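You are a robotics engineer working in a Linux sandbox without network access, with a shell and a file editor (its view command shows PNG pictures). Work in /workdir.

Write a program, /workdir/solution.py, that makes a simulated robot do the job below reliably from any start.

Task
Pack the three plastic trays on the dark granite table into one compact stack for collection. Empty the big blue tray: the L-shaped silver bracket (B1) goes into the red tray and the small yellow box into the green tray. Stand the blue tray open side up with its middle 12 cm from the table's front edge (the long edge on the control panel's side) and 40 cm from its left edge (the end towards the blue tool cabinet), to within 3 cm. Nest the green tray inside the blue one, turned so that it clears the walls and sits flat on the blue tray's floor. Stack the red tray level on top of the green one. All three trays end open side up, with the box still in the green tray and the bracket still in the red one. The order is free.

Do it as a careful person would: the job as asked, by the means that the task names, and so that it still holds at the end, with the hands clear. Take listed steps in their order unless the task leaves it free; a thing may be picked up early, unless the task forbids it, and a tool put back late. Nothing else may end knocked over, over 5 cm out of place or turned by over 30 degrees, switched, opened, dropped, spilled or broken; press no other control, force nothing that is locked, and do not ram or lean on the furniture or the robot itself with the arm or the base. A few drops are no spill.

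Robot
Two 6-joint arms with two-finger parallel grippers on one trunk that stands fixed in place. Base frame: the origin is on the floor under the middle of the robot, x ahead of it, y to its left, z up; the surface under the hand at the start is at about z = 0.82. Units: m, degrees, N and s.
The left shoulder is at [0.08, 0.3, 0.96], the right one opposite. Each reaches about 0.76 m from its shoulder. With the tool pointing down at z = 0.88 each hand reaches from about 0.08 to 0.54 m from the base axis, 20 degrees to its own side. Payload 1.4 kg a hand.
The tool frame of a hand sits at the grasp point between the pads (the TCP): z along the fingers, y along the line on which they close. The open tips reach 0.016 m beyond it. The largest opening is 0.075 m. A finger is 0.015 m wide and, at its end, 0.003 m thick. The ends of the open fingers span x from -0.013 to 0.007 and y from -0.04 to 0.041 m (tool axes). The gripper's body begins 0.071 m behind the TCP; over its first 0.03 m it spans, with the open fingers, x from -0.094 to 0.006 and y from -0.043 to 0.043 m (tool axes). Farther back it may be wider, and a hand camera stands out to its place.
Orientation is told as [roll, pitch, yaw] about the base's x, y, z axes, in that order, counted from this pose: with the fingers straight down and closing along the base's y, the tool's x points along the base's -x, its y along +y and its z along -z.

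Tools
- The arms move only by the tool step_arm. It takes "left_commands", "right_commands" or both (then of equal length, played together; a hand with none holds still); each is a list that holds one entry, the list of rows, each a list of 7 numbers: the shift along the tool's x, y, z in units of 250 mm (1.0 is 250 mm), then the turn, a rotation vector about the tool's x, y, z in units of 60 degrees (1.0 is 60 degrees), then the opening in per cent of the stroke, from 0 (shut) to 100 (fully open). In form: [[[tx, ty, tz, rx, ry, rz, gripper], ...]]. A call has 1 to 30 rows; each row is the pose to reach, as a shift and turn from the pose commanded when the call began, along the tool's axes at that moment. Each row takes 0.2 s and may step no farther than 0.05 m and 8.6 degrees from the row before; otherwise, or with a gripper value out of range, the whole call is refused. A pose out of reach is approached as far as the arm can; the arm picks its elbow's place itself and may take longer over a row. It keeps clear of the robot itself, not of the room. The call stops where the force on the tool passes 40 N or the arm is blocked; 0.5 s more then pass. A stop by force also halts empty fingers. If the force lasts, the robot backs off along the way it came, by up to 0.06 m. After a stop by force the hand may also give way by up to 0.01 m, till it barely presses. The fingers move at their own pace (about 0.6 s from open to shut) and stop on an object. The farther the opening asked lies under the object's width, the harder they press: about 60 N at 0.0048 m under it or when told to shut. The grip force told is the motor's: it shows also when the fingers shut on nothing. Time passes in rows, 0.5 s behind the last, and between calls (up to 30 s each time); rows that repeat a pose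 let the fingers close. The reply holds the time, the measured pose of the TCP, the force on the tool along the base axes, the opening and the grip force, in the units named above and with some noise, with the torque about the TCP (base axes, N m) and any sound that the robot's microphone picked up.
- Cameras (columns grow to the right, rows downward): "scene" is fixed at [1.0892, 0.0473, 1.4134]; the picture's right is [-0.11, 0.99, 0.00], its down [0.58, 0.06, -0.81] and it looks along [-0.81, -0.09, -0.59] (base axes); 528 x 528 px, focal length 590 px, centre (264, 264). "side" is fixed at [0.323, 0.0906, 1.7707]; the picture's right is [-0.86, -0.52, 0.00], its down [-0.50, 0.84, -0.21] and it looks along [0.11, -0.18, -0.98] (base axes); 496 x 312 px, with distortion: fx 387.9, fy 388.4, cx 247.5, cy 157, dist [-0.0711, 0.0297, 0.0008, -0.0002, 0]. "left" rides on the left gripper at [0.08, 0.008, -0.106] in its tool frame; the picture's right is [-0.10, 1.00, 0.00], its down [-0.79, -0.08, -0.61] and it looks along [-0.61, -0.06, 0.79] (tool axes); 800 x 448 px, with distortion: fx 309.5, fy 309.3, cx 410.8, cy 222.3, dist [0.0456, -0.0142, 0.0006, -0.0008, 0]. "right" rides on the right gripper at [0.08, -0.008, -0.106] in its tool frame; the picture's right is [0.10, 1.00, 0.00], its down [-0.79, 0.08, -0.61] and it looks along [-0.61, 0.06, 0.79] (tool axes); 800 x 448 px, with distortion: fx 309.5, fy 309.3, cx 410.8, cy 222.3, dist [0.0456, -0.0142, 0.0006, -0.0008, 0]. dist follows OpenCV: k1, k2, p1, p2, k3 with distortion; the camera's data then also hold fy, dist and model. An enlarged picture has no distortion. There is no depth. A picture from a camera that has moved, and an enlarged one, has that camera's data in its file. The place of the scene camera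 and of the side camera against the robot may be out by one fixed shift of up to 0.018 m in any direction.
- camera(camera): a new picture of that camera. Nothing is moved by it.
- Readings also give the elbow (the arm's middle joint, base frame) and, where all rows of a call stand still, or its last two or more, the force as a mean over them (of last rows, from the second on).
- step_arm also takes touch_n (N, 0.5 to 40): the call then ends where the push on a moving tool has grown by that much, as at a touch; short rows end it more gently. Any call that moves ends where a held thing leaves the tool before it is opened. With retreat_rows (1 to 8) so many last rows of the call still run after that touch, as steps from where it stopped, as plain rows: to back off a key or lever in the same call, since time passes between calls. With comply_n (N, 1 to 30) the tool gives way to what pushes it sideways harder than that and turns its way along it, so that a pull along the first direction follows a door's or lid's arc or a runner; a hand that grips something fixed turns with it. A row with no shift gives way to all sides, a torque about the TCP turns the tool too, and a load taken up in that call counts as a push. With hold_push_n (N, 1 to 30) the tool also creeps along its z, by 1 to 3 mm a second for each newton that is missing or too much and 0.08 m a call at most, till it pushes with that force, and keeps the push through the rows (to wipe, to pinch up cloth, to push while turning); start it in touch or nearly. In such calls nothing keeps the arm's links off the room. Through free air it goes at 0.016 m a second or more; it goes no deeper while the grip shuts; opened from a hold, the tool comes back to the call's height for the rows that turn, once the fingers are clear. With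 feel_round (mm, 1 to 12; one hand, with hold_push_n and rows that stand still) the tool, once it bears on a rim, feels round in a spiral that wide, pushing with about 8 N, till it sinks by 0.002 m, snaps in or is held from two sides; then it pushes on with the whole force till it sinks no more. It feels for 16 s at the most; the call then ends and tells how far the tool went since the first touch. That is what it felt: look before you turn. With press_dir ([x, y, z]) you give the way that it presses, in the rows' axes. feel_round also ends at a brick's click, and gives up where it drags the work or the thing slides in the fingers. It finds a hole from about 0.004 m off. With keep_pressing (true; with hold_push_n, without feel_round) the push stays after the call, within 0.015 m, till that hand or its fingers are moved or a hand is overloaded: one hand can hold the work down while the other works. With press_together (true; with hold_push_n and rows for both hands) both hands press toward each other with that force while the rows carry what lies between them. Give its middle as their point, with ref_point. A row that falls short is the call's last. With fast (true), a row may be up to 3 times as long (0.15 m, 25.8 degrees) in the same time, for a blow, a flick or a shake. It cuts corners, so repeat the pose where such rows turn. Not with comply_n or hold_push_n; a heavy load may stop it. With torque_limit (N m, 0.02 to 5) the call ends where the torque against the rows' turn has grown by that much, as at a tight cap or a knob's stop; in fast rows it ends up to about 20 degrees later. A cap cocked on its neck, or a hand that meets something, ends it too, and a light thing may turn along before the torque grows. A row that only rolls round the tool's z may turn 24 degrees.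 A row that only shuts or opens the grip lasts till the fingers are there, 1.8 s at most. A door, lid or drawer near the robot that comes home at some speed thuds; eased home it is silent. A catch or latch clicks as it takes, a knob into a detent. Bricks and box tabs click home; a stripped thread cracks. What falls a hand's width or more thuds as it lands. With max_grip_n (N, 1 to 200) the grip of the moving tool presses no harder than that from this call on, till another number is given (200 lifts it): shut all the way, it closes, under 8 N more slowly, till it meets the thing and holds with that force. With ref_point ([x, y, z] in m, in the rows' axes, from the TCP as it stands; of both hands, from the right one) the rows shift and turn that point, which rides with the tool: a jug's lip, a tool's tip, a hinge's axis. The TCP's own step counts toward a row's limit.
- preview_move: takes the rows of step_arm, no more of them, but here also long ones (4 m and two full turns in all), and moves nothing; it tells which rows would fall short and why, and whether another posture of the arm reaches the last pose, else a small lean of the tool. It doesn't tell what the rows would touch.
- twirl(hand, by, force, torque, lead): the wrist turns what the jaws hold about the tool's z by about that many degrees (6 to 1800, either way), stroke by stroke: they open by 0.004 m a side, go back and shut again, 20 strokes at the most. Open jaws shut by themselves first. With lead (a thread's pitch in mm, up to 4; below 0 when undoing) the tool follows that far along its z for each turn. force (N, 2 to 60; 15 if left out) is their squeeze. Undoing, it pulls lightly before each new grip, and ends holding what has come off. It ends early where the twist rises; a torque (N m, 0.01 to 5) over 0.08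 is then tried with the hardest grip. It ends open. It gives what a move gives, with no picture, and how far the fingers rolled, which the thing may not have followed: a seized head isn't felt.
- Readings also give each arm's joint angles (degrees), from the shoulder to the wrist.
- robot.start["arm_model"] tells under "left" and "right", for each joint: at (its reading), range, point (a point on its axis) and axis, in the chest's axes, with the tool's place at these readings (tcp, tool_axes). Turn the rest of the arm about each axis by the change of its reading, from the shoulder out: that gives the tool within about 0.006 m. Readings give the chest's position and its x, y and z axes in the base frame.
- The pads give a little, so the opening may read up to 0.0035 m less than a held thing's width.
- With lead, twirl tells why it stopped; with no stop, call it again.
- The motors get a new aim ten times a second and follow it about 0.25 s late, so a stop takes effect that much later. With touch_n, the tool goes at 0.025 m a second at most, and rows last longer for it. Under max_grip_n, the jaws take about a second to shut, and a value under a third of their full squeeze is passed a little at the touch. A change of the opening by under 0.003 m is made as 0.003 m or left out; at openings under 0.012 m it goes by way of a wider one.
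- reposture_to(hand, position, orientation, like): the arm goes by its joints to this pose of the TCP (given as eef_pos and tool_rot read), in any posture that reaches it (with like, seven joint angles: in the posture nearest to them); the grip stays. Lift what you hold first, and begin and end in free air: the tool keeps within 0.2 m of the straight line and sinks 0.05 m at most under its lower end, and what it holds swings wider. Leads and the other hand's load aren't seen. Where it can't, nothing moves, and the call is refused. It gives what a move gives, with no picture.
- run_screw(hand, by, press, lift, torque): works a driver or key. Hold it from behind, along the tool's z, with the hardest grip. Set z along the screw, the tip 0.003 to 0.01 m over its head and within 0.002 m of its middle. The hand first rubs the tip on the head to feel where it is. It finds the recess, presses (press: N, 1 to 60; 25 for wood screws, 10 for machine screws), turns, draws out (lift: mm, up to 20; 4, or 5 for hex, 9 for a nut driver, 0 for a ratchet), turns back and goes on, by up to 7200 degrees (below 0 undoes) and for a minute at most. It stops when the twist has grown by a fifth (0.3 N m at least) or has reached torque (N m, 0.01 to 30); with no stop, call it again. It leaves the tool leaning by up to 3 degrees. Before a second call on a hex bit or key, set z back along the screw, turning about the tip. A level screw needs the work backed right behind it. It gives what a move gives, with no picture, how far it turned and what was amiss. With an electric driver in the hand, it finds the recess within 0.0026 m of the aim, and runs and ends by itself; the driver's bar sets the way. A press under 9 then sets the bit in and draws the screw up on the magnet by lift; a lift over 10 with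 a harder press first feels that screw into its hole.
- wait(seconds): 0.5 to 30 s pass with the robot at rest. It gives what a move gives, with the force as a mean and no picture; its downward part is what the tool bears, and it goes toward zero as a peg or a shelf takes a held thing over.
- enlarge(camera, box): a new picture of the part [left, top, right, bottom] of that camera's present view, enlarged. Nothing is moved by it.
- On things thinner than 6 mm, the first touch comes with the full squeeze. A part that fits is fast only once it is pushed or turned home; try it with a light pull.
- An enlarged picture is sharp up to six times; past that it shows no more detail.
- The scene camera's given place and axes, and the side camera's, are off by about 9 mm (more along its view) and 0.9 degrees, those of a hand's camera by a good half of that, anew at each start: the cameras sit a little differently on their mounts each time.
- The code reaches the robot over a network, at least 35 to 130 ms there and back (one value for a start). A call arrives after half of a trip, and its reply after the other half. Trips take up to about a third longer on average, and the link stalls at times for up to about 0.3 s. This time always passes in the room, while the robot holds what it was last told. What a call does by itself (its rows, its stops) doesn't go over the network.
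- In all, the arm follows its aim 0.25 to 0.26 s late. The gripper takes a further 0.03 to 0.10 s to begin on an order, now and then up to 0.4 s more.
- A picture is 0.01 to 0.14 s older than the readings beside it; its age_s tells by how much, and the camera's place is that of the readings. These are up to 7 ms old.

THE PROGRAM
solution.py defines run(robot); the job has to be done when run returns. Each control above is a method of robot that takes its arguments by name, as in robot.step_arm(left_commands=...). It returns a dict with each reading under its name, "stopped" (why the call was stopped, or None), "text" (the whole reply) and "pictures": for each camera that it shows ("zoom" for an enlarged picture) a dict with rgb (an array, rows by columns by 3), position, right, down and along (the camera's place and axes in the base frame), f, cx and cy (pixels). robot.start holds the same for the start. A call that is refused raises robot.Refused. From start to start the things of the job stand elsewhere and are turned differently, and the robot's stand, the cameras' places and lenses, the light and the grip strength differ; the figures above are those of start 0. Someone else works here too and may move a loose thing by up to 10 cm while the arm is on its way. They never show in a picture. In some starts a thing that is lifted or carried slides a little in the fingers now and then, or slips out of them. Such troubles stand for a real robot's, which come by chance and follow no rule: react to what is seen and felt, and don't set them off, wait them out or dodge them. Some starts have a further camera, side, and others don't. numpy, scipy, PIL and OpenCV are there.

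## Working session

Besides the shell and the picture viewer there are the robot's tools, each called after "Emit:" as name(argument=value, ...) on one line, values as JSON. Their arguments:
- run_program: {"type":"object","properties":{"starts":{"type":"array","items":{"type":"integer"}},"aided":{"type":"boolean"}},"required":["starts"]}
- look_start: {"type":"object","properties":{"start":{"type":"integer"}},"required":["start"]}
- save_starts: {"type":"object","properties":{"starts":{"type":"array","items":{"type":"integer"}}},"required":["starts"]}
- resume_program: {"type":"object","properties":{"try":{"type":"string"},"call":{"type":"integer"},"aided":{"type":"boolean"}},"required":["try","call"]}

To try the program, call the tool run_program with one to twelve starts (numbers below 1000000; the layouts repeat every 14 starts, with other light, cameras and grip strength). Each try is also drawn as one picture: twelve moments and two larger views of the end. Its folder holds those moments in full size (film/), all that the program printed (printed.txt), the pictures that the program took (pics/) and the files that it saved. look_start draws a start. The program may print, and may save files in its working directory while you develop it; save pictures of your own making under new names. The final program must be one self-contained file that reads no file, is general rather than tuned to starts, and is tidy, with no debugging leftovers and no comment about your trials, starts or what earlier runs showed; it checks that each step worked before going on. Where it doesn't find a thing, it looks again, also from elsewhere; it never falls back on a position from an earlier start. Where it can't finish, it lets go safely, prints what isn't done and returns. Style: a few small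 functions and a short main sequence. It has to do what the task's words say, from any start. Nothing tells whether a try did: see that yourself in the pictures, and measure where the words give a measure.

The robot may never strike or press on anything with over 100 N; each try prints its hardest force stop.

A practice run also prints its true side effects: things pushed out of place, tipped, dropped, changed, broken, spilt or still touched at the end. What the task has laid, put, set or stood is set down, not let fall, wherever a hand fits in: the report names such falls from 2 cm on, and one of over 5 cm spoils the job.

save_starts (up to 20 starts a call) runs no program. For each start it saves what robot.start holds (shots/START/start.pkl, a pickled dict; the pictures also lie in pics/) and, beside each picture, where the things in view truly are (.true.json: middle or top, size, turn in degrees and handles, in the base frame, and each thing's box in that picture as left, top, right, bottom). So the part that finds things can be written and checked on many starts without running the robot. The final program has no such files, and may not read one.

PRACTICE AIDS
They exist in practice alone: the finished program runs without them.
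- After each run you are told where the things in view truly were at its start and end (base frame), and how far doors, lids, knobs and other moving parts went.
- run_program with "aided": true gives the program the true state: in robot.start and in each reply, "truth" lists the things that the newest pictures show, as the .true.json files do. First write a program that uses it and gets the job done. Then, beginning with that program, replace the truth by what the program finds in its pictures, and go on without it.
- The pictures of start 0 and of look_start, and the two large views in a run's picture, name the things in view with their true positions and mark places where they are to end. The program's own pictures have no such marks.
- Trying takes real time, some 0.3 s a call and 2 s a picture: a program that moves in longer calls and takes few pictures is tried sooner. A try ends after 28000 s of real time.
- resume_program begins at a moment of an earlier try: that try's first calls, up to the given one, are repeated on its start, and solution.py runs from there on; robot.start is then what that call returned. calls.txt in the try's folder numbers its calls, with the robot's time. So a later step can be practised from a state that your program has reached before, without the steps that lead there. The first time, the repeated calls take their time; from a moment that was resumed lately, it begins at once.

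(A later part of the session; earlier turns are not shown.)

```bash
cd /workdir; cat src/c_hand.py src/d_world.py
```

```text
# ---------------------------------------------------------------- the hands

def heading(tool):
    """The tool's yaw: zero with the fingers closing along the base's y."""
    return np.arctan2(-tool[0, 1], tool[1, 1])


def tool_pose(position, yaw, pitch):
    """Fingers down, turned by yaw and leaning forward by pitch."""
    return pose_at(position, turn([0, 0, yaw]) @ turn([0, -pitch, 0]) @ TOOL_DOWN)


def between(start, end, share, pivot):
    """A tool pose on the way: the pivot (tool frame) goes straight and the wrist never turns the long way."""
    yaws = heading(start), heading(end)
    leans = [turn([0, 0, -yaw]) @ pose[:3, :3] for yaw, pose in zip(yaws, (start, end))]
    lean = turn(share * Rotation.from_matrix(leans[1] @ leans[0].T).as_rotvec()) @ leans[0]
    rotation = turn([0, 0, yaws[0] + share * (yaws[1] - yaws[0])]) @ lean
    middle = (1 - share) * transform(start, pivot) + share * transform(end, pivot)
    return pose_at(middle - rotation @ pivot, rotation)


def split(start, end):
    """The fewest poses that lead from start to end in steps that one row may take."""
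    step = difference(end, start)
    count = int(max(np.linalg.norm(step[:3]) / 0.045, np.linalg.norm(step[3:]) / (7.5 * DEG))) + 1
    return [nudged(start, step * (i + 1) / count) for i in range(count)]


class Arm:
    """The kinematics of one arm, from the robot's own model."""

    def __init__(self, model, chest):
        turning = np.any(model["axis"], axis=1)
        self.rest = np.radians(model["at"])[turning]
        self.limits = (np.radians(model["range"])[turning] + [4 * DEG, -4 * DEG]).T
        self.axes, self.points = np.array(model["axis"])[turning], np.array(model["point"])[turning] + chest
        self.tool = pose_at(np.add(model["tcp"], chest), np.transpose(model["tool_axes"]))

    def forward(self, joints):
        """The tool's pose and its Jacobian."""
        link, axes, points = np.eye(4), [], []
        for axis, point, angle in zip(self.axes, self.points, joints - self.rest):
            axes.append(link[:3, :3] @ axis)
            points.append(transform(link, point))
            rotation = turn(axis * angle)
            link = link @ pose_at(point - rotation @ point, rotation)
        tool = link @ self.tool
        return tool, np.c_[np.cross(axes, tool[:3, 3] - points), axes].T

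    def solve(self, pose, joints):
        """The joint angles near the given ones that bring the tool to the pose, and what is left over."""
        weights, last = np.array([1, 1, 1, 0.2, 0.2, 0.2]), np.inf
        for _ in range(30):
            tool, jacobian = self.forward(joints)
            gap, jacobian = weights * difference(pose, tool), weights[:, None] * jacobian
            size = np.linalg.norm(gap)
            if size < 0.0001 or size > 0.97 * last:
                break
            step = jacobian.T @ np.linalg.solve(jacobian @ jacobian.T + 2e-4 * np.eye(6), gap)
            joints, last = np.clip(joints + step / max(1, 2 * np.abs(step).max()), *self.limits), size
        return joints, size

    def reaches(self, pose, spare):
        """Whether the tool gets to the pose, and spare farther out from the shoulder."""
        outward = (pose[:3, 3] - self.points[0]) * [1, 1, 0]
        pose = pose_at(spare * outward / np.linalg.norm(outward)) @ pose
        ahead = np.cos(heading(pose) - np.arctan2(outward[1], outward[0])) > np.cos(125 * DEG)
        return ahead and self.solve(pose, self.rest)[1] < 0.001


class Hand:
    """One hand. Its true pose is its reading nudged by error, which each of its pictures renews."""

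    def __init__(self, robot, side):
        self.robot, self.side, self.sign = robot, side, 1 if side == "left" else -1
        self.arm = Arm(robot.start["arm_model"][side], robot.start["chest position"])
        self.error = self.usual_error = np.zeros(6)
        self.joints, self.lead = self.arm.rest, np.zeros(6)
        self.opening, self.held, self.in_hand, self.last_view = STROKE, None, None, None
        self.read(robot.start)
        self.mount = self.told_mount = np.linalg.inv(self.reading) @ camera_pose(robot.start["pictures"][side])
        self.home = tool_pose([0.36, self.sign * 0.37, 1.03], -self.sign * 35 * DEG, 15 * DEG)

    def read(self, reply):
        rotation = Rotation.from_euler("xyz", reply[self.side + "_tool_rot"], degrees=True).as_matrix()
        self.reading = pose_at(reply[self.side + "_eef_pos"], rotation @ TOOL_DOWN)
        self.gap = reply[self.side + "_finger_gap"]

    @property
    def pose(self):
        return nudged(self.reading, self.error)

    def reaches(self, pose, spare=0.0):
        return self.arm.reaches(nudged(pose, -self.error), spare)

    def play(self, poses, **options):
        """Runs rows given as poses in the frame of the commanded pose. Says whether they ran to their end."""
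        percent = float(np.clip(100 * self.opening / STROKE, 0, 100))
        steps = [difference(pose, np.eye(4)) / np.repeat([0.25, 60 * DEG], 3) for pose in poses]
        reply = self.robot.step_arm(**{self.side + "_commands": [[[*step.tolist(), percent] for step in steps]]},
                                    **options)
        self.read(reply)
        if reply["stopped"]:
            self.lead = np.zeros(6)
        return not reply["stopped"]

    def move(self, target, stride=0.02):
        """Eases to the target at about stride a row. Says whether it went unhindered.

        Each joint is told to go a little farther the way it turns, to make up for its friction.
        """
        start = self.pose
        pivot = self.in_hand[:3, 3] if self.held else np.zeros(3)
        way = [between(start, target, share, pivot) for share in np.linspace(0, 1, 9)]
        lengths = np.array([difference(b, a) for a, b in zip(way, way[1:])]).reshape(8, 2, 3)
        count = int(8 * (np.linalg.norm(lengths, axis=2) / [stride, min(4, 300 * stride) * DEG]).max()) + 2
        shares = np.linspace(0, 1, count + 1)[1:]
        self.joints = self.arm.solve(self.reading, self.joints)[0]
        commands = [self.arm.forward(self.joints + self.lead)[0]]
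        for share in np.r_[shares ** 2 * (3 - 2 * shares), 1]:
            joints = self.arm.solve(nudged(between(start, target, share, pivot), -self.error), self.joints)[0]
            self.lead = np.clip(self.lead + 6 * (joints - self.joints), -JOINT_SLACK, JOINT_SLACK)
            self.joints = joints
            commands += split(commands[-1], self.arm.forward(joints + self.lead)[0])
        return all(self.play(np.linalg.inv(commands[first]) @ commands[first + 1:first + 31])
                   for first in range(0, len(commands) - 1, 30))

    def settle(self, target, within, stride=0.012):
        """Moves to the target and makes up for what the soft joints leave over."""
        for _ in range(3):
            if not self.move(target, stride):
                return False
            if np.linalg.norm(difference(target, self.pose)[:3]) < within:
                break
        return True

    def grip(self, opening, force=200):
        self.opening = opening
        self.play([np.eye(4)] * 2, max_grip_n=force)

    def view(self, picture=None):
        """The hand camera's picture, with the parts that the gripper hides marked."""
        picture = picture or self.robot.camera(camera=self.side)["pictures"][self.side]
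        self.reading = camera_pose(picture) @ np.linalg.inv(self.told_mount)
        view = View(picture, self.pose, self.mount)
        self.cover(view, PALM)
        self.last_view = view
        return view

    def cover(self, view, body):
        """Marks what the fingers and the gripper's body hide in the view."""
        tips, roots = np.vstack([FINGER_INNER[:4], FINGER_OUTER[:3]]), np.vstack([FINGER_INNER[2:], FINGER_OUTER[2:]])
        for part in both_fingers(tips, self.gap) + both_fingers(np.vstack([roots, FINGER_ROOT]), self.gap) + [body]:
            view.cover(transform(self.pose, part))

    def parts(self, opening):
        """Points on the fingers and under the camera, in the tool frame."""
        depths = np.linspace(-0.045, 0.016, 21)
        far, thick = (np.interp(depths, line[::-1, 2], line[::-1, axis])
                      for line, axis in ((FINGER_INNER, 0), (FINGER_OUTER, 1)))
        finger = np.array([(x, y, z) for z, end, t in zip(depths, far, thick)
                           for x in np.arange(0.007, end - 0.002, -0.004) for y in (0, t)])
        camera = self.mount[:3, 3] + 0.018 * np.array(list(itertools.product((-1, 0, 1), repeat=3)))
        return np.vstack(both_fingers(finger, opening) + [camera])


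# ---------------------------------------------------------------- what is where

WORKPLACE = level_pose([0.5, 0, TABLE_Z])


class World:
    """The five things, the blue tray's place and the cameras that keep track of them."""

    def __init__(self, robot):
        self.robot = robot
        self.hands = Hand(robot, "left"), Hand(robot, "right")
        self.blue = make_tray("blue", 0.19, 0.135, 0.028)
        self.green = make_tray("green", 0.125, 0.11, 0.035)
        self.red = make_tray("red", 0.125, 0.11, 0.035)
        self.box, self.bracket = make_box(), make_bracket()
        self.things = self.blue, self.green, self.red, self.box, self.bracket
        self.place = None
        self.scene_pose = camera_pose(robot.start["pictures"]["scene"])

    @property
    def known(self):
        return [thing for thing in self.things if thing.pose is not None]

    @property
    def trays(self):
        return [thing for thing in self.known if thing.is_tray]

    def shift(self, thing, pose):
        """Moves a thing and what rides on it."""
        for rider in self.known:
            if rider.rides_on(thing):
                rider.pose = pose @ np.linalg.inv(thing.pose) @ rider.pose
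        thing.pose = pose

    def support(self, thing, pose):
        """The tray that would bear the thing at this pose (None for the table), and the height it gives."""
        options = [(None, TABLE_Z)]
        for tray in self.trays:
            over = np.all(np.abs(local(tray.pose, pose[:3, 3])[:2]) < tray.size[:2] / 2)
            z = tray.pose[2, 3] + (FLOOR if thing.size[0] < tray.size[0] else tray.size[2])
            if over and tray is not thing and not tray.rides_on(thing) and z < pose[2, 3] + 0.015:
                options.append((tray, z))
        return max(options, key=lambda option: option[1])

    def seat(self, thing):
        """Notes what a thing rests on, and levels its pose if it lies flat there."""
        thing.base, z = self.support(thing, thing.pose)
        thing.flat = not thing.is_tray or (tilt_of(thing.pose) < 4 * DEG and abs(thing.pose[2, 3] - z) < 0.007)
        if thing.flat:
            self.shift(thing, level_pose([*thing.pose[:2, 3], z], yaw_of(thing.pose)))

    def in_sight(self, view, thing):
        return thing.pose is None or len(outline(view, thing, self.trays)[0]) > 40

    @property
    def loose(self):
        """The things that no hand carries."""
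        held = [hand.held for hand in self.hands if hand.held]
        return [thing for thing in self.things if not any(thing is load or thing.rides_on(load) for load in held)]

    def search(self, view, thing, radius):
        """The thing's pose where the picture shows it within radius of where it was, or None."""
        near = thing.pose
        if near is None:
            near = WORKPLACE if thing.is_tray else raised(self.blue.pose, FLOOR)
            radius = 0.55 if thing.is_tray else radius
        if thing is self.bracket:
            return find_bracket(view, self.trays, near, radius)
        kept = follow(view, thing, self.trays, near, doubt(2, 0.5, 0.3, 2), CLOSE_FIT)
        if kept.score and (kept.share > 0.8 or not radius):
            return kept.pose
        if not radius:
            moved = follow(view, thing, self.trays, near, doubt(8, 0.5, 0.3, 8))
            return moved.pose if moved.score and off_by(moved.pose, near) < 0.02 else None
        level = level_pose([*near[:2, 3], self.support(thing, near)[1]], yaw_of(near))
        lying = find_outline(view, thing, self.trays, level, radius, doubt(30, 1, 0.5, 30))
        matches = [kept._replace(score=1.3 * kept.score), lying._replace(score=1.15 * lying.score)]
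        if thing.is_tray and lying.share < 0.85:
            matches.append(find_outline(view, thing, self.trays, near, radius, doubt(30, 10, 10, 30)))
        best = max(matches, key=lambda match: match.score)
        return best.pose if best.score > 3 or (best.score and best is matches[0]) else None

    def locate(self, view, thing, radius):
        """Brings the thing's pose up to date from the picture. Says whether it was found."""
        for _ in range(2):
            pose = self.search(view, thing, radius)
            if pose is None:
                return False
            self.shift(thing, pose)
            self.seat(thing)
            if abs(thing.pose[2, 3] - pose[2, 3]) < 0.002:
                break
        return True

    def scan(self, view):
        """Searches a picture for all the loose things. Returns those found."""
        return [thing for thing in self.loose
                if (thing.is_tray or self.blue.pose is not None)
                and self.in_sight(view, thing) and self.locate(view, thing, 0.16)]

    def stands(self, view, tray):
        """Whether the picture shows the tray about where it is thought to be."""
        match = follow(view, tray, self.trays, tray.pose, doubt(8, 4, 2, 3) if tray.flat else doubt(8, 8, 8, 8))
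        return match.score > 0 and off_by(match.pose, tray.pose) < 0.016

    def look(self, hand, around=None):
        """Refines the hand's pose and those of the things by its picture. Returns the things seen.

        With a pose around, the scene camera's picture of that part counts too.
        """
        view, held = hand.view(), hand.held
        if held:
            self.shift(held, hand.pose @ hand.in_hand)
            if held.is_tray:
                self.shift(held, follow(view, held, self.trays, held.pose, doubt(5, 5, 5, 3)).pose)
        views = [view] if around is None else [view, self.scene_view(around)]
        sightings = [(each, tray) for each in views for tray in self.trays
                     if self.in_sight(each, tray) and self.stands(each, tray)]
        before = {tray: tray.pose for _, tray in sightings}
        priors = {tray: (tray.pose, doubt(1, 0.3, 0.1, 0.5) if tray.flat else doubt(5, 5, 4, 4)) for tray in before}
        priors[view] = nudged(hand.reading, 0.7 * hand.error + 0.3 * hand.usual_error), doubt(3, 3, 1.5, 1.5)
        fit(sightings, priors, self.trays, WIDE_FIT[2:])
        hand.error = difference(view.pose, hand.reading)
        fitted = {tray: tray.pose for tray in self.trays if tray in before}
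        for tray in fitted:
            tray.pose = before[tray]
        for tray, pose in fitted.items():
            self.shift(tray, pose)
            if tray in self.loose:
                self.seat(tray)
        if held in fitted:
            hand.in_hand = np.linalg.inv(hand.pose) @ held.pose
        elif held:
            self.shift(held, hand.pose @ hand.in_hand)
        items = [thing for thing in self.loose if not thing.is_tray and thing.pose is not None]
        return list(fitted) + [item for item in items if self.in_sight(view, item) and self.locate(view, item, 0)]

    def scene_view(self, around=None):
        """The scene camera's picture, enlarged round a pose if one is given and in the picture."""
        box = np.zeros((2, 2), int)
        if around is not None:
            whole = View(self.robot.start["pictures"]["scene"], self.scene_pose)
            corners = whole.pixels(around[:3, 3] + at_height(grid(0.16, 0.16), 0)).reshape(-1, 2)
            box = np.clip([corners.min(0), corners.max(0)], 0, whole.open.shape[::-1]).astype(int)
        if np.diff(box, axis=0).min() > 30:
            picture = self.robot.enlarge(camera="scene", box=box.ravel().tolist())["pictures"]["zoom"]
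        else:
            picture = self.robot.camera(camera="scene")["pictures"]["scene"]
        view = View(picture, self.scene_pose)
        for hand in self.hands:
            hand.cover(view, BODY)
        return view


def rise_clear(world, hand):
    """Draws the hand straight up till it is over everything."""
    clear = max([thing.top for thing in world.known] + [TABLE_Z + 0.035]) + 0.04
    if hand.pose[2, 3] < clear - 0.012:
        hand.settle(with_height(hand.pose, clear), 0.012, 0.01)


def park(world, hand):
    rise_clear(world, hand)
    hand.opening = STROKE
    if np.linalg.norm(difference(hand.home, hand.pose)[:3]) > 0.03:
        hand.settle(hand.home, 0.03, 0.02)


def first_view(world, hand):
    """Parks the hand, and learns from its fingers in two pictures where its camera really sits."""
    first = hand.view(world.robot.start["pictures"][hand.side])
    park(world, hand)
    view = hand.view()
    hand.mount = view.mount = true_mount([first, view], hand.gap)
    return view


def line_up(world, scene, views):
    """Finds the trays, and fits the poses of the scene camera and of the hands to them."""
    for view, tray in itertools.product([scene] + views, world.things[:3]):
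        if tray.pose is None:
            match = find_outline(view, tray, world.trays, WORKPLACE, 0.55, doubt(30, 25, 3, 30))
            tray.pose = match.pose if match.score > 4 else None
    priors = {tray: (level_pose([*tray.pose[:2, 3], TABLE_Z], yaw_of(tray.pose)), doubt(50, 0.5, 0.2, 5))
              for tray in world.trays}
    priors.update({view: (view.pose, doubt(3, 3, 4, 4)) for view in views})
    priors[scene] = scene.pose, doubt(15, 20, 1.5, 1.5)
    fit([(scene, tray) for tray in world.trays], priors, world.trays, WIDE_FIT)
    fit(list(itertools.product([scene] + views, world.trays)), priors, world.trays, (60, 60) + WIDE_FIT + CLOSE_FIT)
    for hand, view in zip(world.hands, views):
        hand.error = hand.usual_error = difference(view.pose, hand.reading)
    world.scene_pose = scene.pose


def survey(world):
    views = [first_view(world, hand) for hand in world.hands]
    scene = world.scene_view()
    line_up(world, scene, views)
    world.scan(scene)
    return scene


def find_place(world, scene):
    """The blue tray's place, from the table's front edge and its left edge."""
    hand, views = world.hands[0], [scene]
    middle = level_pose([*world.blue.pose[:2, 3], TABLE_Z])
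    for x, y, yaw in ((0.40, 0.24, 0), (0.42, 0.20, 15), (0.44, 0.28, -25)):
        hand.move(tool_pose([x, y, 1.02], yaw * DEG, 10 * DEG))
        world.look(hand)
        views.append(hand.last_view)
        facing, turns = middle @ level_pose([0, 0, 0], np.pi), np.arange(-8, 8.1, 0.25) * DEG
        front = next((edge for edge in (table_edge(view, world.trays, facing, (-0.3, 0.3), turns) for view in views)
                      if edge is not None), None)
        if front is None:
            continue
        facing = front @ level_pose([-FROM_FRONT, -0.12, 0], -np.pi / 2)
        left = table_edge(views[-1], world.trays, facing, (-0.1, 0.3), np.arange(-2, 2.1, 0.25) * DEG)
        if left is not None:
            return facing @ pose_at([apart(left, facing) - FROM_LEFT, 0, 0])
    raise Unfinished("the table's edges were not found")
```

```bash
cd /workdir; cat src/e_job.py src/z_dev.py; cat ed.py summ.py show.py mont.py
```

```text
# ---------------------------------------------------------------- choosing a way to move a thing

# grip is the tool's pose in the thing's frame, and spot the thing's new pose in its base's frame.
Way = collections.namedtuple("Way", "cost hand grip width opening base spot")


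def goal_of(way):
    return way.spot if way.base is None else way.base.pose @ way.spot


def grip_on(thing, x, y, yaw, pitch):
    """The tool's pose in the thing's frame, with the pads round (x, y) and the tips clear of the floor."""
    tool = tool_pose([0, 0, 0], yaw, pitch)
    tips = max(thing.size[2] - 0.02, 0.011) if thing.is_tray else 0.003
    tool[:3, 3] = *([x, y] - transform(tool, PAD)[:2]), tips - transform(tool, FINGER_INNER)[:, 2].min()
    return tool


def awkwardness(hand, tool):
    """Grows as the tool turns away from the arm's own direction and as the arm stretches."""
    outward = (tool[:3, 3] - hand.arm.points[0])[:2]
    turned = 1 - np.cos(heading(tool) - np.arctan2(outward[1], outward[0]))
    return 2 * turned + 10 * np.linalg.norm(outward)


def clearance(points, things):
    """The least distance from the points to the things, each taken as solid from its top down."""
    solid = np.vstack([transform(thing.pose, thing.solid) for thing in things])
    points = points[points[:, 2] < solid[:, 2].max() + 0.01]
    distances = np.hypot(cdist(points[:, :2], solid[:, :2]), np.maximum(points[:, 2:] - solid[:, 2], 0))
    return distances.min(initial=0.01)


def others(world, thing):
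    return [other for other in world.known if other is not thing and not other.rides_on(thing)]


def passing_height(world, thing, goal):
    """How high the thing's underside has to be to get from where it is to the goal."""
    poses = [level_pose(place, yaw) for place in np.linspace(thing.pose[:3, 3], goal[:3, 3], 8)
             for yaw in np.arange(0, 180, 30 if not thing is world.blue else 180) * DEG + yaw_of(goal)]
    tops = [other.top for other in others(world, thing) if any(overlap(thing, pose, other, 0.004) for pose in poses)]
    return max(tops + [goal[2, 3]]) + 0.018


def all_ways(world, thing, base, spots):
    for hand, hold, flip, pitch, spot in itertools.product(
            world.hands, thing.holds, (0, np.pi), np.array([-5, 5, 15, 25, 35, 45]) * DEG, spots):
        x, y, yaw, width, cost = hold
        grip = grip_on(thing, x, y, yaw + flip, pitch)
        way = Way(0, hand, grip, width, min(width + (0.024 if thing.is_tray else 0.013), STROKE), base, spot)
        start, end = thing.pose @ grip, goal_of(way) @ grip
        beyond = max(start[0, 3] - thing.pose[0, 3] - 0.02, 0)
        cost += awkwardness(hand, start) + awkwardness(hand, end) + abs(pitch - 12 * DEG) / (12 * DEG) + 100 * beyond
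        yield way._replace(cost=cost)


def best_way(world, thing, base, spots):
    """The easiest way that is in reach and leaves room for the fingers at both ends; None if there is none."""
    best = None
    for way in sorted(all_ways(world, thing, base, spots), key=lambda way: way.cost):
        if best and way.cost >= best.cost:
            break
        start, end = thing.pose @ way.grip, goal_of(way) @ way.grip
        middle = between(start, end, 0.5, np.linalg.inv(way.grip)[:3, 3])
        if all(way.hand.reaches(raised(tool, lift), 0.012) for lift in (0.055, 0) for tool in (start, end, middle)):
            parts = way.hand.parts(way.opening)
            room = min(clearance(transform(start, parts), world.known),
                       clearance(transform(end, parts), others(world, thing)))
            cost = way.cost + (max(0.008 - room, 0) / 0.0025) ** 2
            if room > 0.001 and not (best and cost >= best.cost):
                best = way._replace(cost=cost)
    return best


# ---------------------------------------------------------------- taking, carrying and letting go

def backed(tool, distance):
    """The tool drawn back on the level, so that its camera sees what is under the fingers."""
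    return pose_at(turn([0, 0, heading(tool)]) @ [-distance, 0, 0]) @ tool


def take(world, thing, way):
    """Closes in on the thing, looking at each stage, and pinches it. Says whether it is held."""
    hand, planned = way.hand, thing.pose
    hand.opening = way.opening
    rim = max(other.top for other in world.known if overlap(thing, thing.pose, other, 0.03))
    hover = rim + 0.028 - (thing.pose @ way.grip)[2, 3]
    for back, lift, within in ((0.04, hover + 0.04, 0.03), (0, hover, 0.005), (0, 0, 0.004)):
        for _ in range(3):
            if not hand.move(backed(raised(thing.pose @ way.grip, lift), back), 0.02 if back else 0.01):
                return False
            seen = world.look(hand)
            if not (thing in seen or (thing.base in seen and not thing.is_tray and not back)):
                return False
            if off_by(thing.pose, planned) > 0.02:
                return False
            miss = local(backed(raised(thing.pose @ way.grip, lift), back), hand.pose[:3, 3])
            if np.all(np.abs(miss) < within * np.array([1.3, 0.8, 2 if lift else 1])):
                break
    hand.grip(0, 200 if thing.is_tray else 30)
    if abs(hand.gap - way.width + 0.001) > 0.005:
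        return False
    hand.held, hand.in_hand, thing.flat = thing, np.linalg.inv(hand.pose) @ thing.pose, False
    return True


def check(world, way):
    """Looks at how the thing sits in the fingers now, and at whether its base is still where it was."""
    hand, thing = way.hand, way.hand.held
    world.shift(thing, hand.pose @ hand.in_hand)
    arrived = way.base is not None and apart(thing.pose, way.base.pose) < 0.05
    seen = world.look(hand, thing.pose if arrived and thing.is_tray else None)
    pad = local(thing.pose, transform(hand.pose, PAD))
    in_pads = pad[2] < thing.size[2] + 0.008 and cdist([pad[:2]], thing.solid[:, :2]).min() < 0.008
    if not (thing in seen and in_pads if thing.is_tray else hand.gap > 0.008):
        raise Slipped
    if arrived and way.base not in seen:
        world.scan(world.scene_view())


def lower(hand, goal):
    """Lets the held thing down till it bears lightly on the goal."""
    tool = goal @ np.linalg.inv(hand.in_hand)
    if hand.move(raised(tool, -0.005), 0.007) and hand.pose[2, 3] > tool[2, 3] + 0.003:
        hand.move(raised(tool, -0.004), 0.007)


def carry(world, way):
    """Lifts the held thing just clear, brings it over its goal and sets it down. Says whether it is there."""
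    hand, thing = way.hand, way.hand.held
    within = 0.004 if thing.is_tray and way.base else 0.008
    for _ in range(10):
        height, lowered = passing_height(world, thing, goal_of(way)), False
        tool = with_height(goal_of(way), height) @ np.linalg.inv(hand.in_hand)
        if not hand.reaches(tool):
            return False
        if off_by(thing.pose, goal_of(way)) < within:
            lower(hand, goal_of(way))
            lowered = True
        elif thing.pose[2, 3] < height - 0.006:
            hand.settle(raised(hand.pose, height - thing.pose[2, 3]), 0.005)
        else:
            hand.move(tool, 0.015)
        check(world, way)
        miss = off_by(thing.pose, goal_of(way))
        if lowered and miss < within + 0.003 and thing.pose[2, 3] < goal_of(way)[2, 3] + 0.006:
            return True
    return False


def let_go(world, thing, way):
    """Opens the fingers, looks at how the thing lies and takes the hand away."""
    hand = way.hand
    if hand.held:
        world.seat(thing)
        hand.held, thing.flat = None, False
    if hand.opening < way.opening:
        hand.grip(way.opening)
    rise_clear(world, hand)
    hand.move(backed(raised(hand.pose, 0.03), 0.04))
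    world.look(hand, thing.pose)
    park(world, hand)


def move_thing(world, thing, base, spots):
    """One attempt to put the thing at one of the spots; it goes back where it was if it can't get there."""
    way = best_way(world, thing, base, spots)
    if way is None:
        raise Unfinished(f"no hand can move the {thing.name} to its place")
    try:
        if take(world, thing, way):
            origin = thing.pose
            if not carry(world, way) and not carry(world, way._replace(base=None, spot=origin)):
                lower(way.hand, with_height(thing.pose, world.support(thing, thing.pose)[1]))
    except Slipped:
        print(f"The {thing.name} slipped out of the fingers.")
    let_go(world, thing, way)


# ---------------------------------------------------------------- the job

def turns(z, yaws):
    return [level_pose([0, 0, z], yaw * DEG) for yaw in yaws]


def rests(thing, base, spots, within):
    goals = spots if base is None else [base.pose @ spot for spot in spots]
    return thing.base is base and thing.flat and min(off_by(thing.pose, goal) for goal in goals) < within


def steps_left(world):
    """The steps that are not done, as (thing, base, spots). Red lies crosswise, so that it bridges green's rim."""
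    blue, green, red = world.things[:3]
    steps = [(blue, None, [world.place @ spot for spot in turns(0, (0, 180))], 0.015),
             (world.bracket, red, turns(FLOOR, (0, 90, 180, 270)), np.inf),
             (world.box, green, turns(FLOOR, (0, 90, 180, 270)), np.inf),
             (green, blue, turns(FLOOR, (0, 180)), 0.02),
             (red, green, turns(green.size[2], (90, 270)), 0.008)]
    return [step[:3] for step in steps if not rests(*step)]


def overview(world):
    world.scan(world.scene_view())
    world.scan(world.scene_view(world.blue.pose))


def run(robot):
    world = World(robot)
    try:
        scene = survey(world)
        world.place = find_place(world, scene)
        park(world, world.hands[0])
        for _ in range(ATTEMPTS):
            overview(world)
            steps = steps_left(world)
            if not steps:
                print("The trays are stacked.")
                return
            move_thing(world, *steps[0])
        raise Unfinished("too many attempts")
    except Unfinished as reason:
        print(f"Not finished: {reason}.")


# ---- development logging
import pickle, time, traceback
NAMES = ('incoming tray', 'pass tray', 'reject tray', 'stylus box', 'angle bracket')
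BUDGET = 260
LOGF, PICS, TRUTH = [None], [], {}
def log(*a): print(*a, file=LOGF[0], flush=True)
def f3(v, k=1000): return '(' + ','.join('%.0f' % (x * k) for x in v) + ')'
def describe(world, seen):
    out = []
    for th, n in zip(world.things, NAMES):
        if th.pose is None: out.append(th.name[:3] + ' NONE'); continue
        p = transform(th.pose, np.array([.007, .006, 0]) if th is world.bracket else np.zeros(3)); per = 360 if th is world.bracket else 180
        s = '%s%s%s %s %.0f t%.0f' % (th.name[:3], '*' if th in seen else '', '' if th.flat else '!', f3(p - [0, 0, .82]), yaw_of(th.pose) / DEG, tilt_of(th.pose) / DEG)
        if n in TRUTH:
            t = TRUTH[n]; c = p + th.pose[:3, 2] * th.size[2] / 2
            s += ' e%s%.0f T%.0f' % (f3(c - t['centre']), (yaw_of(th.pose) / DEG - t['yaw'] + per / 2) % per - per / 2, t.get('tilt', 0))
        out.append(s)
    return ' | '.join(out)
def overlay(world, v):
    im = np.clip(v.image * (0.6 + 0.4 * v.open[..., None]), 0, 255).astype(np.uint8).copy()
    for t in world.known:
        if t.colour:
            P, n, g = edges(v, t, world.trays, 4)
        else:
            P = transform(t.pose, at_height(along(t.contour, .004, True), .015)); g = np.zeros(len(P))
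        for u, x in zip(v.pixels(P), g): cv2.circle(im, tuple(np.clip(u * 16, -1e5, 1e5).round().astype(int)), 16, (255, 255, 0) if abs(x) < 1.5 else (255, 0, 255), -1, cv2.LINE_AA, 4)
    return im[:, :, ::-1]
class Spy:
    def __init__(s, robot): s.r = robot; s.start = robot.start; s.Refused = robot.Refused; s.n = 0
    def __getattr__(s, name):
        def call(**k):
            s.n += 1
            if s.n > BUDGET: raise RuntimeError('call budget')
            r = getattr(s.r, name)(**k)
            if 'truth' in r and name != 'step_arm': TRUTH.update({t['name']: t for t in r['truth']})
            if name == 'step_arm':
                side = 'left' if 'left_commands' in k else 'right'; rows = k[side + '_commands'][0]
                extra = [l for l in r['text'].split('\n') if l and not l.startswith(('time', 'left', 'right', 'chest'))]
                log('   #%d %s rows %d len %.0f g%.0f -> %s rot %s F %s gap %.1f t %.0f' % (s.n, side, len(rows), 250 * np.linalg.norm(rows[-1][:3]), rows[-1][6], f3(r[side + '_eef_pos']), f3(r[side + '_tool_rot'], 1), f3(r[side + '_ft_force'], 1), r[side + '_finger_gap'] * 1000, r['time']), r['stopped'] or '', extra or '')
            return r
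        return call
_scan, _run, _best, _look, _place, _move = World.scan, run, best_way, World.look, find_place, Hand.move
def note(self, view, seen, t):
    name = 'v%03d_%d.jpg' % (self.robot.n, len(PICS)); PICS.append(name); cv2.imwrite(name, overlay(self, view))
    log('SEE', name, '%.1fs' % t, describe(self, seen))
def scan(self, view):
    t = time.process_time(); seen = _scan(self, view); note(self, view, seen, time.process_time() - t)
    return seen
def look(self, hand, around=None):
    t = time.process_time(); seen = _look(self, hand, around); note(self, hand.last_view, seen, time.process_time() - t)
    log('  hand', hand.side, 'err', f3(hand.error[:3]), f3(hand.error[3:], 1 / DEG), ('held seen %s in hand %s' % (hand.held in seen, f3(local(hand.held.pose, transform(hand.pose, PAD))))) if hand.held else '')
    return seen
def move(self, target, stride=0.02):
    ok = _move(self, target, stride); log('  miss', f3(difference(self.pose, target)[:3])); return ok
_mt = move_thing
COUNT = collections.Counter()
def move_thing(world, thing, base, spots):
    COUNT[thing] += 1
    if COUNT[thing] > 3: raise RuntimeError('repeats')
    _mt(world, thing, base, spots)
def best_way(world, thing, base, spots):
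    t = time.process_time(); w = _best(world, thing, base, spots); t = time.process_time() - t
    if w: log('PLAN', thing.name, '->', base and base.name, w.hand.side, 'grip', f3(w.grip[:3, 3]), 'pitch %.0f' % (np.arccos(-w.grip[2, 2]) / DEG), 'heading %.0f -> %.0f' % (heading(thing.pose @ w.grip) / DEG, heading(goal_of(w) @ w.grip) / DEG), 'cost %.1f %.1fs' % (w.cost, t))
    else: log('PLAN', thing.name, 'none')
    return w
def find_place(world, scene):
    p = _place(world, scene); t = TRUTH.get('granite table')
    log('PLACE', f3(p[:3, 3]), '%.1f' % (yaw_of(p) / DEG), t and f3(p[:2, 3] - t['centre'][:2] - [-.49, .43]))
    return p
World.scan, World.look, Hand.move = scan, look, move
def run(robot):
    LOGF[0] = open('dev.txt', 'w'); PICS.clear(); TRUTH.clear()
    TRUTH.update({t['name']: t for t in robot.start.get('truth', [])})
    try: _run(Spy(robot))
    except Exception:
        log(traceback.format_exc()); print(traceback.format_exc()[-200:])
def sub(f,a,b):
    f='/workdir/src/'+f+'.py'; s=open(f).read(); assert s.count(a)==1,(f,s.count(a),a); open(f,'w').write(s.replace(a,b))
def between(f,a,b,new):
    f='/workdir/src/'+f+'.py'; s=open(f).read(); i=s.index(a); j=s.index(b,i) if b else len(s); open(f,'w').write(s[:i]+new+s[j:])
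import sys,glob,re,os
for d in sorted(glob.glob(f'runs/{sys.argv[1]}_*'),key=lambda d:int(d.split('start')[1])):
    if not os.path.exists(d+'/dev.txt'): print(d,'no dev', open(d+'/printed.txt').read()[-200:]); continue
    L=open(d+'/dev.txt').read().split('\n'); n=0; out=[]
    for l in L:
        m=re.match(r'\s+#(\d+)|SEE v(\d+)',l)
        if m: n=int(m.group(1) or m.group(2))
        if l.startswith('PLAN'):
            m=re.match(r'PLAN (\w+).*-> (\w+).* (left|right) grip (\S+) pitch (\d+) heading (\S+) -> (\S+) cost (\S+)',l)
            out.append('%d:%s>%s %s p%s h%s>%s c%s'%((n,m.group(1),m.group(2)[:3],m.group(3)[0].upper())+m.groups()[4:]) if m else l)
        elif l.startswith('PLACE'): out.append(l)
        elif 'stopped' in l or 'sound' in l or 'heard' in l: out.append('%d:!!'%n+re.sub(r'.*gap \S+ t \d+','',l)[:90])
    print(d.split('/')[1],'calls',n,'|',' | '.join(out)); print('    ',open(d+'/printed.txt').read().strip()[-300:].replace('\n',' / '))
import sys,re
d,a,b=sys.argv[1],int(sys.argv[2]),int(sys.argv[3]); keys=sys.argv[4].split(',') if len(sys.argv)>4 else ['blu','gre','red','yel','bra']
n=0; out=[]
for l in open(f'runs/{d}/dev.txt'):
    l=l.rstrip()
    m=re.match(r'\s+#(\d+)|SEE v(\d+)',l)
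    if m: n=int(m.group(1) or m.group(2))
    if not a<=n<=b: continue
    if l.startswith('SEE'):
        parts=l.split(' ',3)[3].split(' | '); out.append('SEE %d '%n+' | '.join(p for p in parts if p[:3] in keys))
    elif l.startswith('  hand') and out: out[-1]+=' H'+l.split('err')[1].replace('held seen ','').replace(' in hand','')
    elif l.startswith('  miss') and out: out[-1]+=l[1:]
    elif l.startswith('   #'):
        l=re.sub(r' (left|right) rows (\d+) len',lambda m:m.group(1)[0].upper(),l.strip()); l=re.sub(r' rot \([^)]*\)','',l); l=re.sub(r' t \d+ ?','',l); l=re.sub(r"\['stops so far.*",'',l); out.append(' '+l.replace(' -> ','').replace(' gap ',' ')[:230])
    else: out.append(l)
print('\n'.join(out))
import sys,cv2,glob,numpy as np
d=sys.argv[1]; ims=[]
for k in sys.argv[2:]:
    f=sorted(glob.glob(f'{d}/v{int(k):03d}_*.jpg'))[-1]; im=cv2.imread(f)
    s=min(800/im.shape[1],448/im.shape[0]); im=cv2.resize(im,None,fx=s,fy=s); c=np.zeros((448,800,3),np.uint8); c[:im.shape[0],:im.shape[1]]=im[:448,:800]
    cv2.putText(c,k,(5,25),0,.8,(0,255,255),2); ims.append(c)
if len(ims)%2: ims.append(0*ims[0])
cv2.imwrite('/workdir/m.png',np.vstack([np.hstack(ims[i:i+2]) for i in range(0,len(ims),2)]))
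```

```bash
cd /workdir; python3 summ.py 008; ls runs/008_start3 | head -80; python3 show.py 008_start3 95 130 blu,gre
```

```text
008_start1 calls 138 | PLACE (466,-52,820) 89.8 (6,-2) | 10:blue>Non R p15 h-0>-0 c10.2 | 34:bracket>red L p25 h-90>-41 c12.7 | 58:yellow>gre R p15 h1>17 c12.0 | 81:green>blu R p15 h-73>0 c9.3 | 111:red>gre L p15 h-41>-90 c10.3
     The trays are stacked.
008_start3 calls 144 | PLACE (467,-1,820) 90.0 (7,-1) | 10:blue>Non R p25 h0>-0 c12.1 | 34:bracket>red L p25 h-90>39 c12.4 | 60:yellow>gre R p15 h0>-33 c11.4 | 81:green>blu R p25 h57>0 c12.1 | 108:green>blu L p15 h-2>0 c10.9 | 126:green>blu L p15 h-2>0 c10.9
     ~~^^^^^^^^^^^^^^^^^^ /   File "solution.py", line 1161, in move_thing /     if COUNT[thing] > 3: raise RuntimeError('repeats') /                          ^^^^^^^^^^^^^^^^^^^^^^^^^^^^^ / RuntimeError: repeats
008_start6 calls 184 | PLACE (467,-52,820) 89.2 (7,-2) | 10:blue>Non R p25 h-0>-1 c11.7 | 32:bracket>red L p25 h-91>-56 c12.8 | 53:yellow>gre R p15 h-1>20 c12.1 | 74:green>blu R p15 h-71>-1 c10.1 | 125:green>blu R p15 h-70>-1 c10.1 | 149:red>gre L p15 h-56>-0 c13.1 | 176:green>blu R p25 h89>-1 c12.0
     ~~^^^^^^^^^^^^^^^^^^ /   File "solution.py", line 1161, in move_thing /     if COUNT[thing] > 3: raise RuntimeError('repeats') /                          ^^^^^^^^^^^^^^^^^^^^^^^^^^^^^ / RuntimeError: repeats
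008_start10 calls 168 | PLACE (414,45,820) 90.5 (4,-5) | 10:blue>Non L p15 h0>0 c10.2 | 32:bracket>red L p15 h-89>-20 c10.6 | 53:yellow>gre R p15 h1>38 c11.5 | 74:green>blu R p15 h38>1 c10.7 | 101:red>gre L p15 h-20>-89 c9.1 | 125:red>gre L p15 h0>2 c8.9 | 152:green>blu L p15 h3>1 c9.8 | 160:green>blu L p15 h3>1 c9.9
     ~~^^^^^^^^^^^^^^^^^^ /   File "solution.py", line 1161, in move_thing /     if COUNT[thing] > 3: raise RuntimeError('repeats') /                          ^^^^^^^^^^^^^^^^^^^^^^^^^^^^^ / RuntimeError: repeats
calls.txt
dev.txt
film
film.png
pics
printed.txt
solution.py
v005_0.jpg
v007_1.jpg
v009_2.jpg
v010_3.jpg
v012_4.jpg
v014_5.jpg
v016_6.jpg
v020_7.jpg
v022_8.jpg
v024_9.jpg
v026_10.jpg
v031_11.jpg
v033_12.jpg
v034_13.jpg
v036_14.jpg
v038_15.jpg
v040_16.jpg
v042_17.jpg
v047_18.jpg
v050_19.jpg
v052_20.jpg
v057_21.jpg
v059_22.jpg
v060_23.jpg
v062_24.jpg
v064_25.jpg
v066_26.jpg
v069_27.jpg
v071_28.jpg
v073_29.jpg
v078_30.jpg
v080_31.jpg
v081_32.jpg
v083_33.jpg
v085_34.jpg
v087_35.jpg
v091_36.jpg
v094_37.jpg
v097_38.jpg
v100_39.jpg
v105_40.jpg
v107_41.jpg
v108_42.jpg
v110_43.jpg
v112_44.jpg
v114_45.jpg
v118_46.jpg
v123_47.jpg
v125_48.jpg
v126_49.jpg
v128_50.jpg
v130_51.jpg
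v132_52.jpg
v136_53.jpg
v141_54.jpg
v143_55.jpg
v144_56.jpg
 #95R 5 g0(450,56,897) F (-4,-6,-2) 2.4 miss (0,1,-1)
SEE 97 blu* (466,1,0) 90 t0 e(-1,2,0)0 T0 | gre*! (467,2,44) -90 t1 e(-0,2,-0)0 T0 H (-3,7,-1) (1,-2,-2) True (-61,-14,27)
 #98R 42 g0(450,56,858) F (7,7,4) 2.4 miss (1,1,6)
SEE 100 blu* (466,1,0) 90 t0 e(-1,2,0)0 T0 | gre*! (467,0,3) -89 t1 e(-2,0,-1)0 T1 H (-4,6,-1) (1,-2,-2) True (-63,-13,29)
 #101R 0 g36(450,57,858) F (-0,1,-0) 27.4
 #102R 37 g36(452,55,897) F (-2,-2,-1) 27.4 miss (2,-2,-2)
 #103R 57 g36(411,57,925) F (4,3,0) 27.4 miss (-2,1,-2)
SEE 105 blu* (466,1,0) 90 t0 e(-1,2,0)0 T0 | gre* (467,2,4) -89 t0 e(-1,2,0)0 T0 H (-5,6,-1) (1,-2,-1)
 #106R 447 g100(365,-378,1028) F (-4,2,-4) 74.9 miss (0,-2,-3)
SEE 107 blu* (466,0,0) 90 t0 e(-1,1,0)0 T0 | gre* (466,-4,4) -89 t0 e(-2,-4,0)-0 T0
SEE 108 blu* (466,1,0) 90 t0 e(-1,2,0)0 T0 | gre*! (467,-3,3) -92 t6 e(-1,-5,-1)-3 T0
PLAN green tray -> blue tray left grip (-61,-21,32) pitch 15 heading -2 -> 0 cost 10.9 0.1s
 #109L 336 g36(410,53,933) F (-6,6,-3) 26.9 miss (-2,0,-0)
SEE 110 blu* (466,1,0) 90 t0 e(-1,2,0)0 T0 | gre* (468,2,4) -89 t0 e(-0,2,0)-0 T0 H (-2,2,-2) (-1,0,0)
 #111L 62 g36(451,62,890) F (-1,1,0) 26.9 miss (3,1,2)
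SEE 112 blu* (467,1,0) 90 t0 e(-0,2,0)0 T0 | gre* (467,2,4) -89 t0 e(-1,2,0)-0 T0 H (-2,2,-1) (-1,0,-0)
 #113L 35 g36(449,59,857) F (-0,1,2) 26.9 miss (0,-2,0)
SEE 114 blu* (467,1,0) 90 t0 e(-0,2,0)-0 T0 | gre* (467,2,4) -89 t0 e(-1,2,0)-0 T0 H (-1,4,-1) (-1,0,-0)
 #115L 0 g0(448,59,855) F (1,1,2) 2.4
 #116L 5 g0(448,59,855) F (-4,3,3) 2.4 miss (-0,0,5)
SEE 118 blu* (466,1,0) 90 t0 e(-1,2,0)-0 T0 | gre*! (467,1,6) -88 t4 e(-1,-1,2)2 T0 H (-2,4,-0) (-1,0,-1) True (-65,-14,19)
 #119L 0 g36(449,60,856) F (-0,-0,0) 27.4
 #120L 63 g36(447,59,898) F (-1,-0,-2) 27.4 miss (-2,-1,-8)
 #121L 50 g36(408,60,930) F (5,-3,0) 27.4 miss (1,1,2)
SEE 123 blu* (466,1,0) 90 t0 e(-1,2,0)0 T0 | gre*! (467,3,9) -89 t6 e(-1,1,5)0 T0 H (-3,2,-1) (-0,0,-0)
 #124L 325 g100(363,367,1032) F (-2,-2,-3) 74.6 miss (-0,-1,1)
SEE 125 blu* (466,0,0) 90 t0 e(-1,1,0)0 T0 | gre*! (467,2,9) -89 t6 e(-1,1,5)-0 T0
SEE 126 blu* (466,0,0) 90 t0 e(-1,1,0)0 T0 | gre*! (467,-2,4) -92 t7 e(-0,-4,0)-3 T0
PLAN green tray -> blue tray left grip (-61,-21,32) pitch 15 heading -2 -> 0 cost 10.9 0.1s
 #127L 331 g36(413,54,937) F (-4,4,-2) 26.6 miss (-1,-1,1)
SEE 128 blu* (466,1,0) 90 t0 e(-1,2,0)0 T0 | gre* (468,3,4) -89 t0 e(-0,3,0)-0 T0 H (-2,2,-2) (-0,0,0)
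 #129L 63 g36(449,63,890) F (-0,-0,2) 26.6 miss (1,1,1)
SEE 130 blu* (467,1,0) 90 t0 e(-0,2,0)0 T0 | gre* (468,2,4) -89 t0 e(-0,2,0)-0 T0 H (-2,2,-1) (-1,0,-0)
```

```bash
cd /workdir; ls runs/008_start3/pics | tail -30; cat runs/008_start3/pics/108*.json | head -50; python3 mont.py runs/008_start3 107 108
```

```text
139_left.json
139_left.png
140_zoom.json
140_zoom.png
145_left.json
145_left.png
146_zoom.json
146_zoom.png
148_scene.json
148_scene.png
149_zoom.json
149_zoom.png
151_left.json
151_left.png
153_left.json
153_left.png
156_left.json
156_left.png
159_left.json
159_left.png
160_zoom.json
160_zoom.png
164_left.json
164_left.png
165_zoom.json
165_zoom.png
168_scene.json
168_scene.png
169_zoom.json
169_zoom.pngcat: 'runs/008_start3/pics/108*.json': No such file or directory
```

View /workdir/m.png

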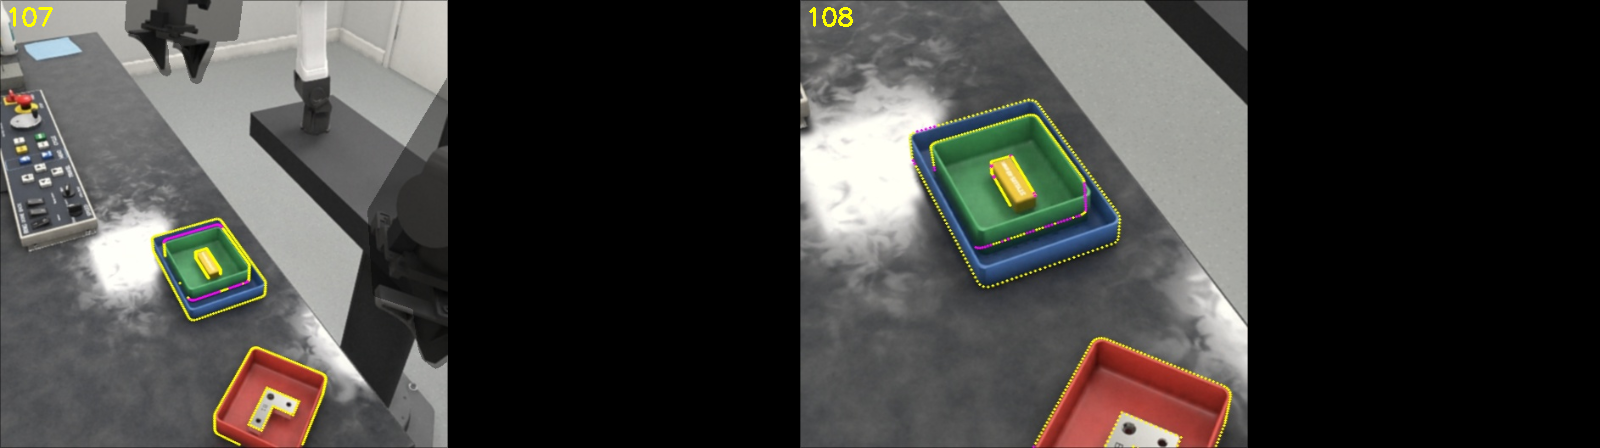

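```bash
cd /workdir; head -20 runs/008_start3/calls.txt; grep -n "enlarge\|camera" runs/008_start3/calls.txt | sed -n 30,50p
```

```text
1 3.1 s step_arm
2 3.1 s camera
3 6.4 s step_arm
4 6.5 s camera
5 6.8 s camera
6 11.0 s step_arm
7 11.1 s camera
8 18.9 s step_arm
9 19.0 s camera
10 19.2 s enlarge
11 23.8 s step_arm
12 23.9 s camera
13 26.4 s step_arm
14 26.5 s camera
15 28.4 s step_arm
16 28.4 s camera
17 29.8 s step_arm
18 31.1 s step_arm
19 32.3 s step_arm
20 32.3 s camera
64:64 94.0 s camera
66:66 95.9 s camera
69:69 100.0 s camera
71:71 103.3 s camera
73:73 106.2 s camera
77:77 111.2 s camera
78:78 111.3 s enlarge
80:80 116.1 s camera
81:81 116.3 s enlarge
83:83 119.7 s camera
85:85 122.1 s camera
87:87 124.0 s camera
91:91 128.4 s camera
93:93 133.5 s camera
94:94 133.7 s enlarge
96:96 135.1 s camera
97:97 135.2 s enlarge
99:99 137.8 s camera
100:100 137.9 s enlarge
104:104 143.7 s camera
105:105 143.8 s enlarge
```

```bash
cd /workdir; ls runs/008_start3/pics | grep -v json | tr '\n' ' '; cat truth.py; cat runs/008_start3/pics/127_zoom.json; ls runs/008_start3/pics | grep true | head
```

```text
000_left.png 000_right.png 000_scene.png 000_side.png 002_left.png 005_right.png 006_scene.png 008_left.png 011_scene.png 012_zoom.png 014_right.png 017_right.png 019_right.png 024_right.png 026_right.png 028_right.png 031_right.png 035_right.png 036_zoom.png 039_scene.png 040_zoom.png 043_left.png 045_left.png 047_left.png 050_left.png 056_left.png 060_left.png 062_left.png 067_left.png 068_zoom.png 071_scene.png 072_zoom.png 075_right.png 077_right.png 079_right.png 083_right.png 086_right.png 088_right.png 093_right.png 094_zoom.png 097_scene.png 098_zoom.png 100_right.png 102_right.png 105_right.png 109_right.png 112_right.png 113_zoom.png 115_right.png 116_zoom.png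 118_right.png 119_zoom.png 124_right.png 125_zoom.png 128_scene.png 129_zoom.png 131_left.png 134_left.png 136_left.png 139_left.png 140_zoom.png 145_left.png 146_zoom.png 148_scene.png 149_zoom.png 151_left.png 153_left.png 156_left.png 159_left.png 160_zoom.png 164_left.png 165_zoom.png 168_scene.png 169_zoom.png import json,pickle,glob,numpy as np
def truth(s):
    d={}
    for f in sorted(glob.glob(f'/workdir/shots/{s}/pics/*.true.json')):
        for t in json.load(open(f))['things']: d[t['name']]=t
    return d
def start(s): return pickle.load(open(f'/workdir/shots/{s}/start.pkl','rb'))cat: runs/008_start3/pics/127_zoom.json: No such file or directory
```

```bash
cd /workdir; python3 -c "
import cv2,numpy as np
im=cv2.imread('runs/008_start3/pics/129_zoom.png'); print(im.shape)
cv2.imwrite('m.png',cv2.resize(im[100:380,100:400],None,fx=3.5,fy=3.5,interpolation=cv2.INTER_CUBIC))
for y in range(255,300,2): print(y, im[y,290,::-1], im[y,240,::-1])
"; cat runs/008_start3/pics/129_zoom.json | tr -d ' \n'
```

```text
(528, 528, 3)
255 [ 47 104  68] [ 68 125  82]
257 [41 93 62] [ 75 135  90]
259 [41 88 61] [ 76 137  93]
261 [37 80 58] [ 72 141  91]
263 [29 68 50] [110 186 133]
265 [27 62 49] [ 62 136  85]
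267 [25 57 49] [ 59 129  81]
269 [24 53 46] [ 53 116  76]
271 [19 47 43] [ 49 108  70]
273 [15 41 40] [44 97 64]
275 [13 38 45] [42 90 62]
277 [31 52 72] [36 81 56]
279 [31 48 76] [34 73 53]
281 [33 54 87] [26 61 46]
283 [ 41  63 100] [23 54 44]
285 [ 42  66 106] [21 49 42]
287 [ 42  69 111] [20 48 42]
289 [ 86 119 173] [19 45 42]
291 [100 138 199] [17 41 41]
293 [ 58  93 150] [15 37 47]
295 [ 56  88 143] [31 47 71]
297 [ 54  85 136] [39 56 85]
299 [ 51  80 127] [46 66 99]
{"position":[0.7281,0.6089,1.4646],"right":[-0.9047,0.4261,0.0],"down":[0.2723,0.578,-0.7692],"along":[-0.3278,-0.6959,-0.639],"f":1131.7,"cx":286.2,"cy":129.2,"age_s":0.021}
```

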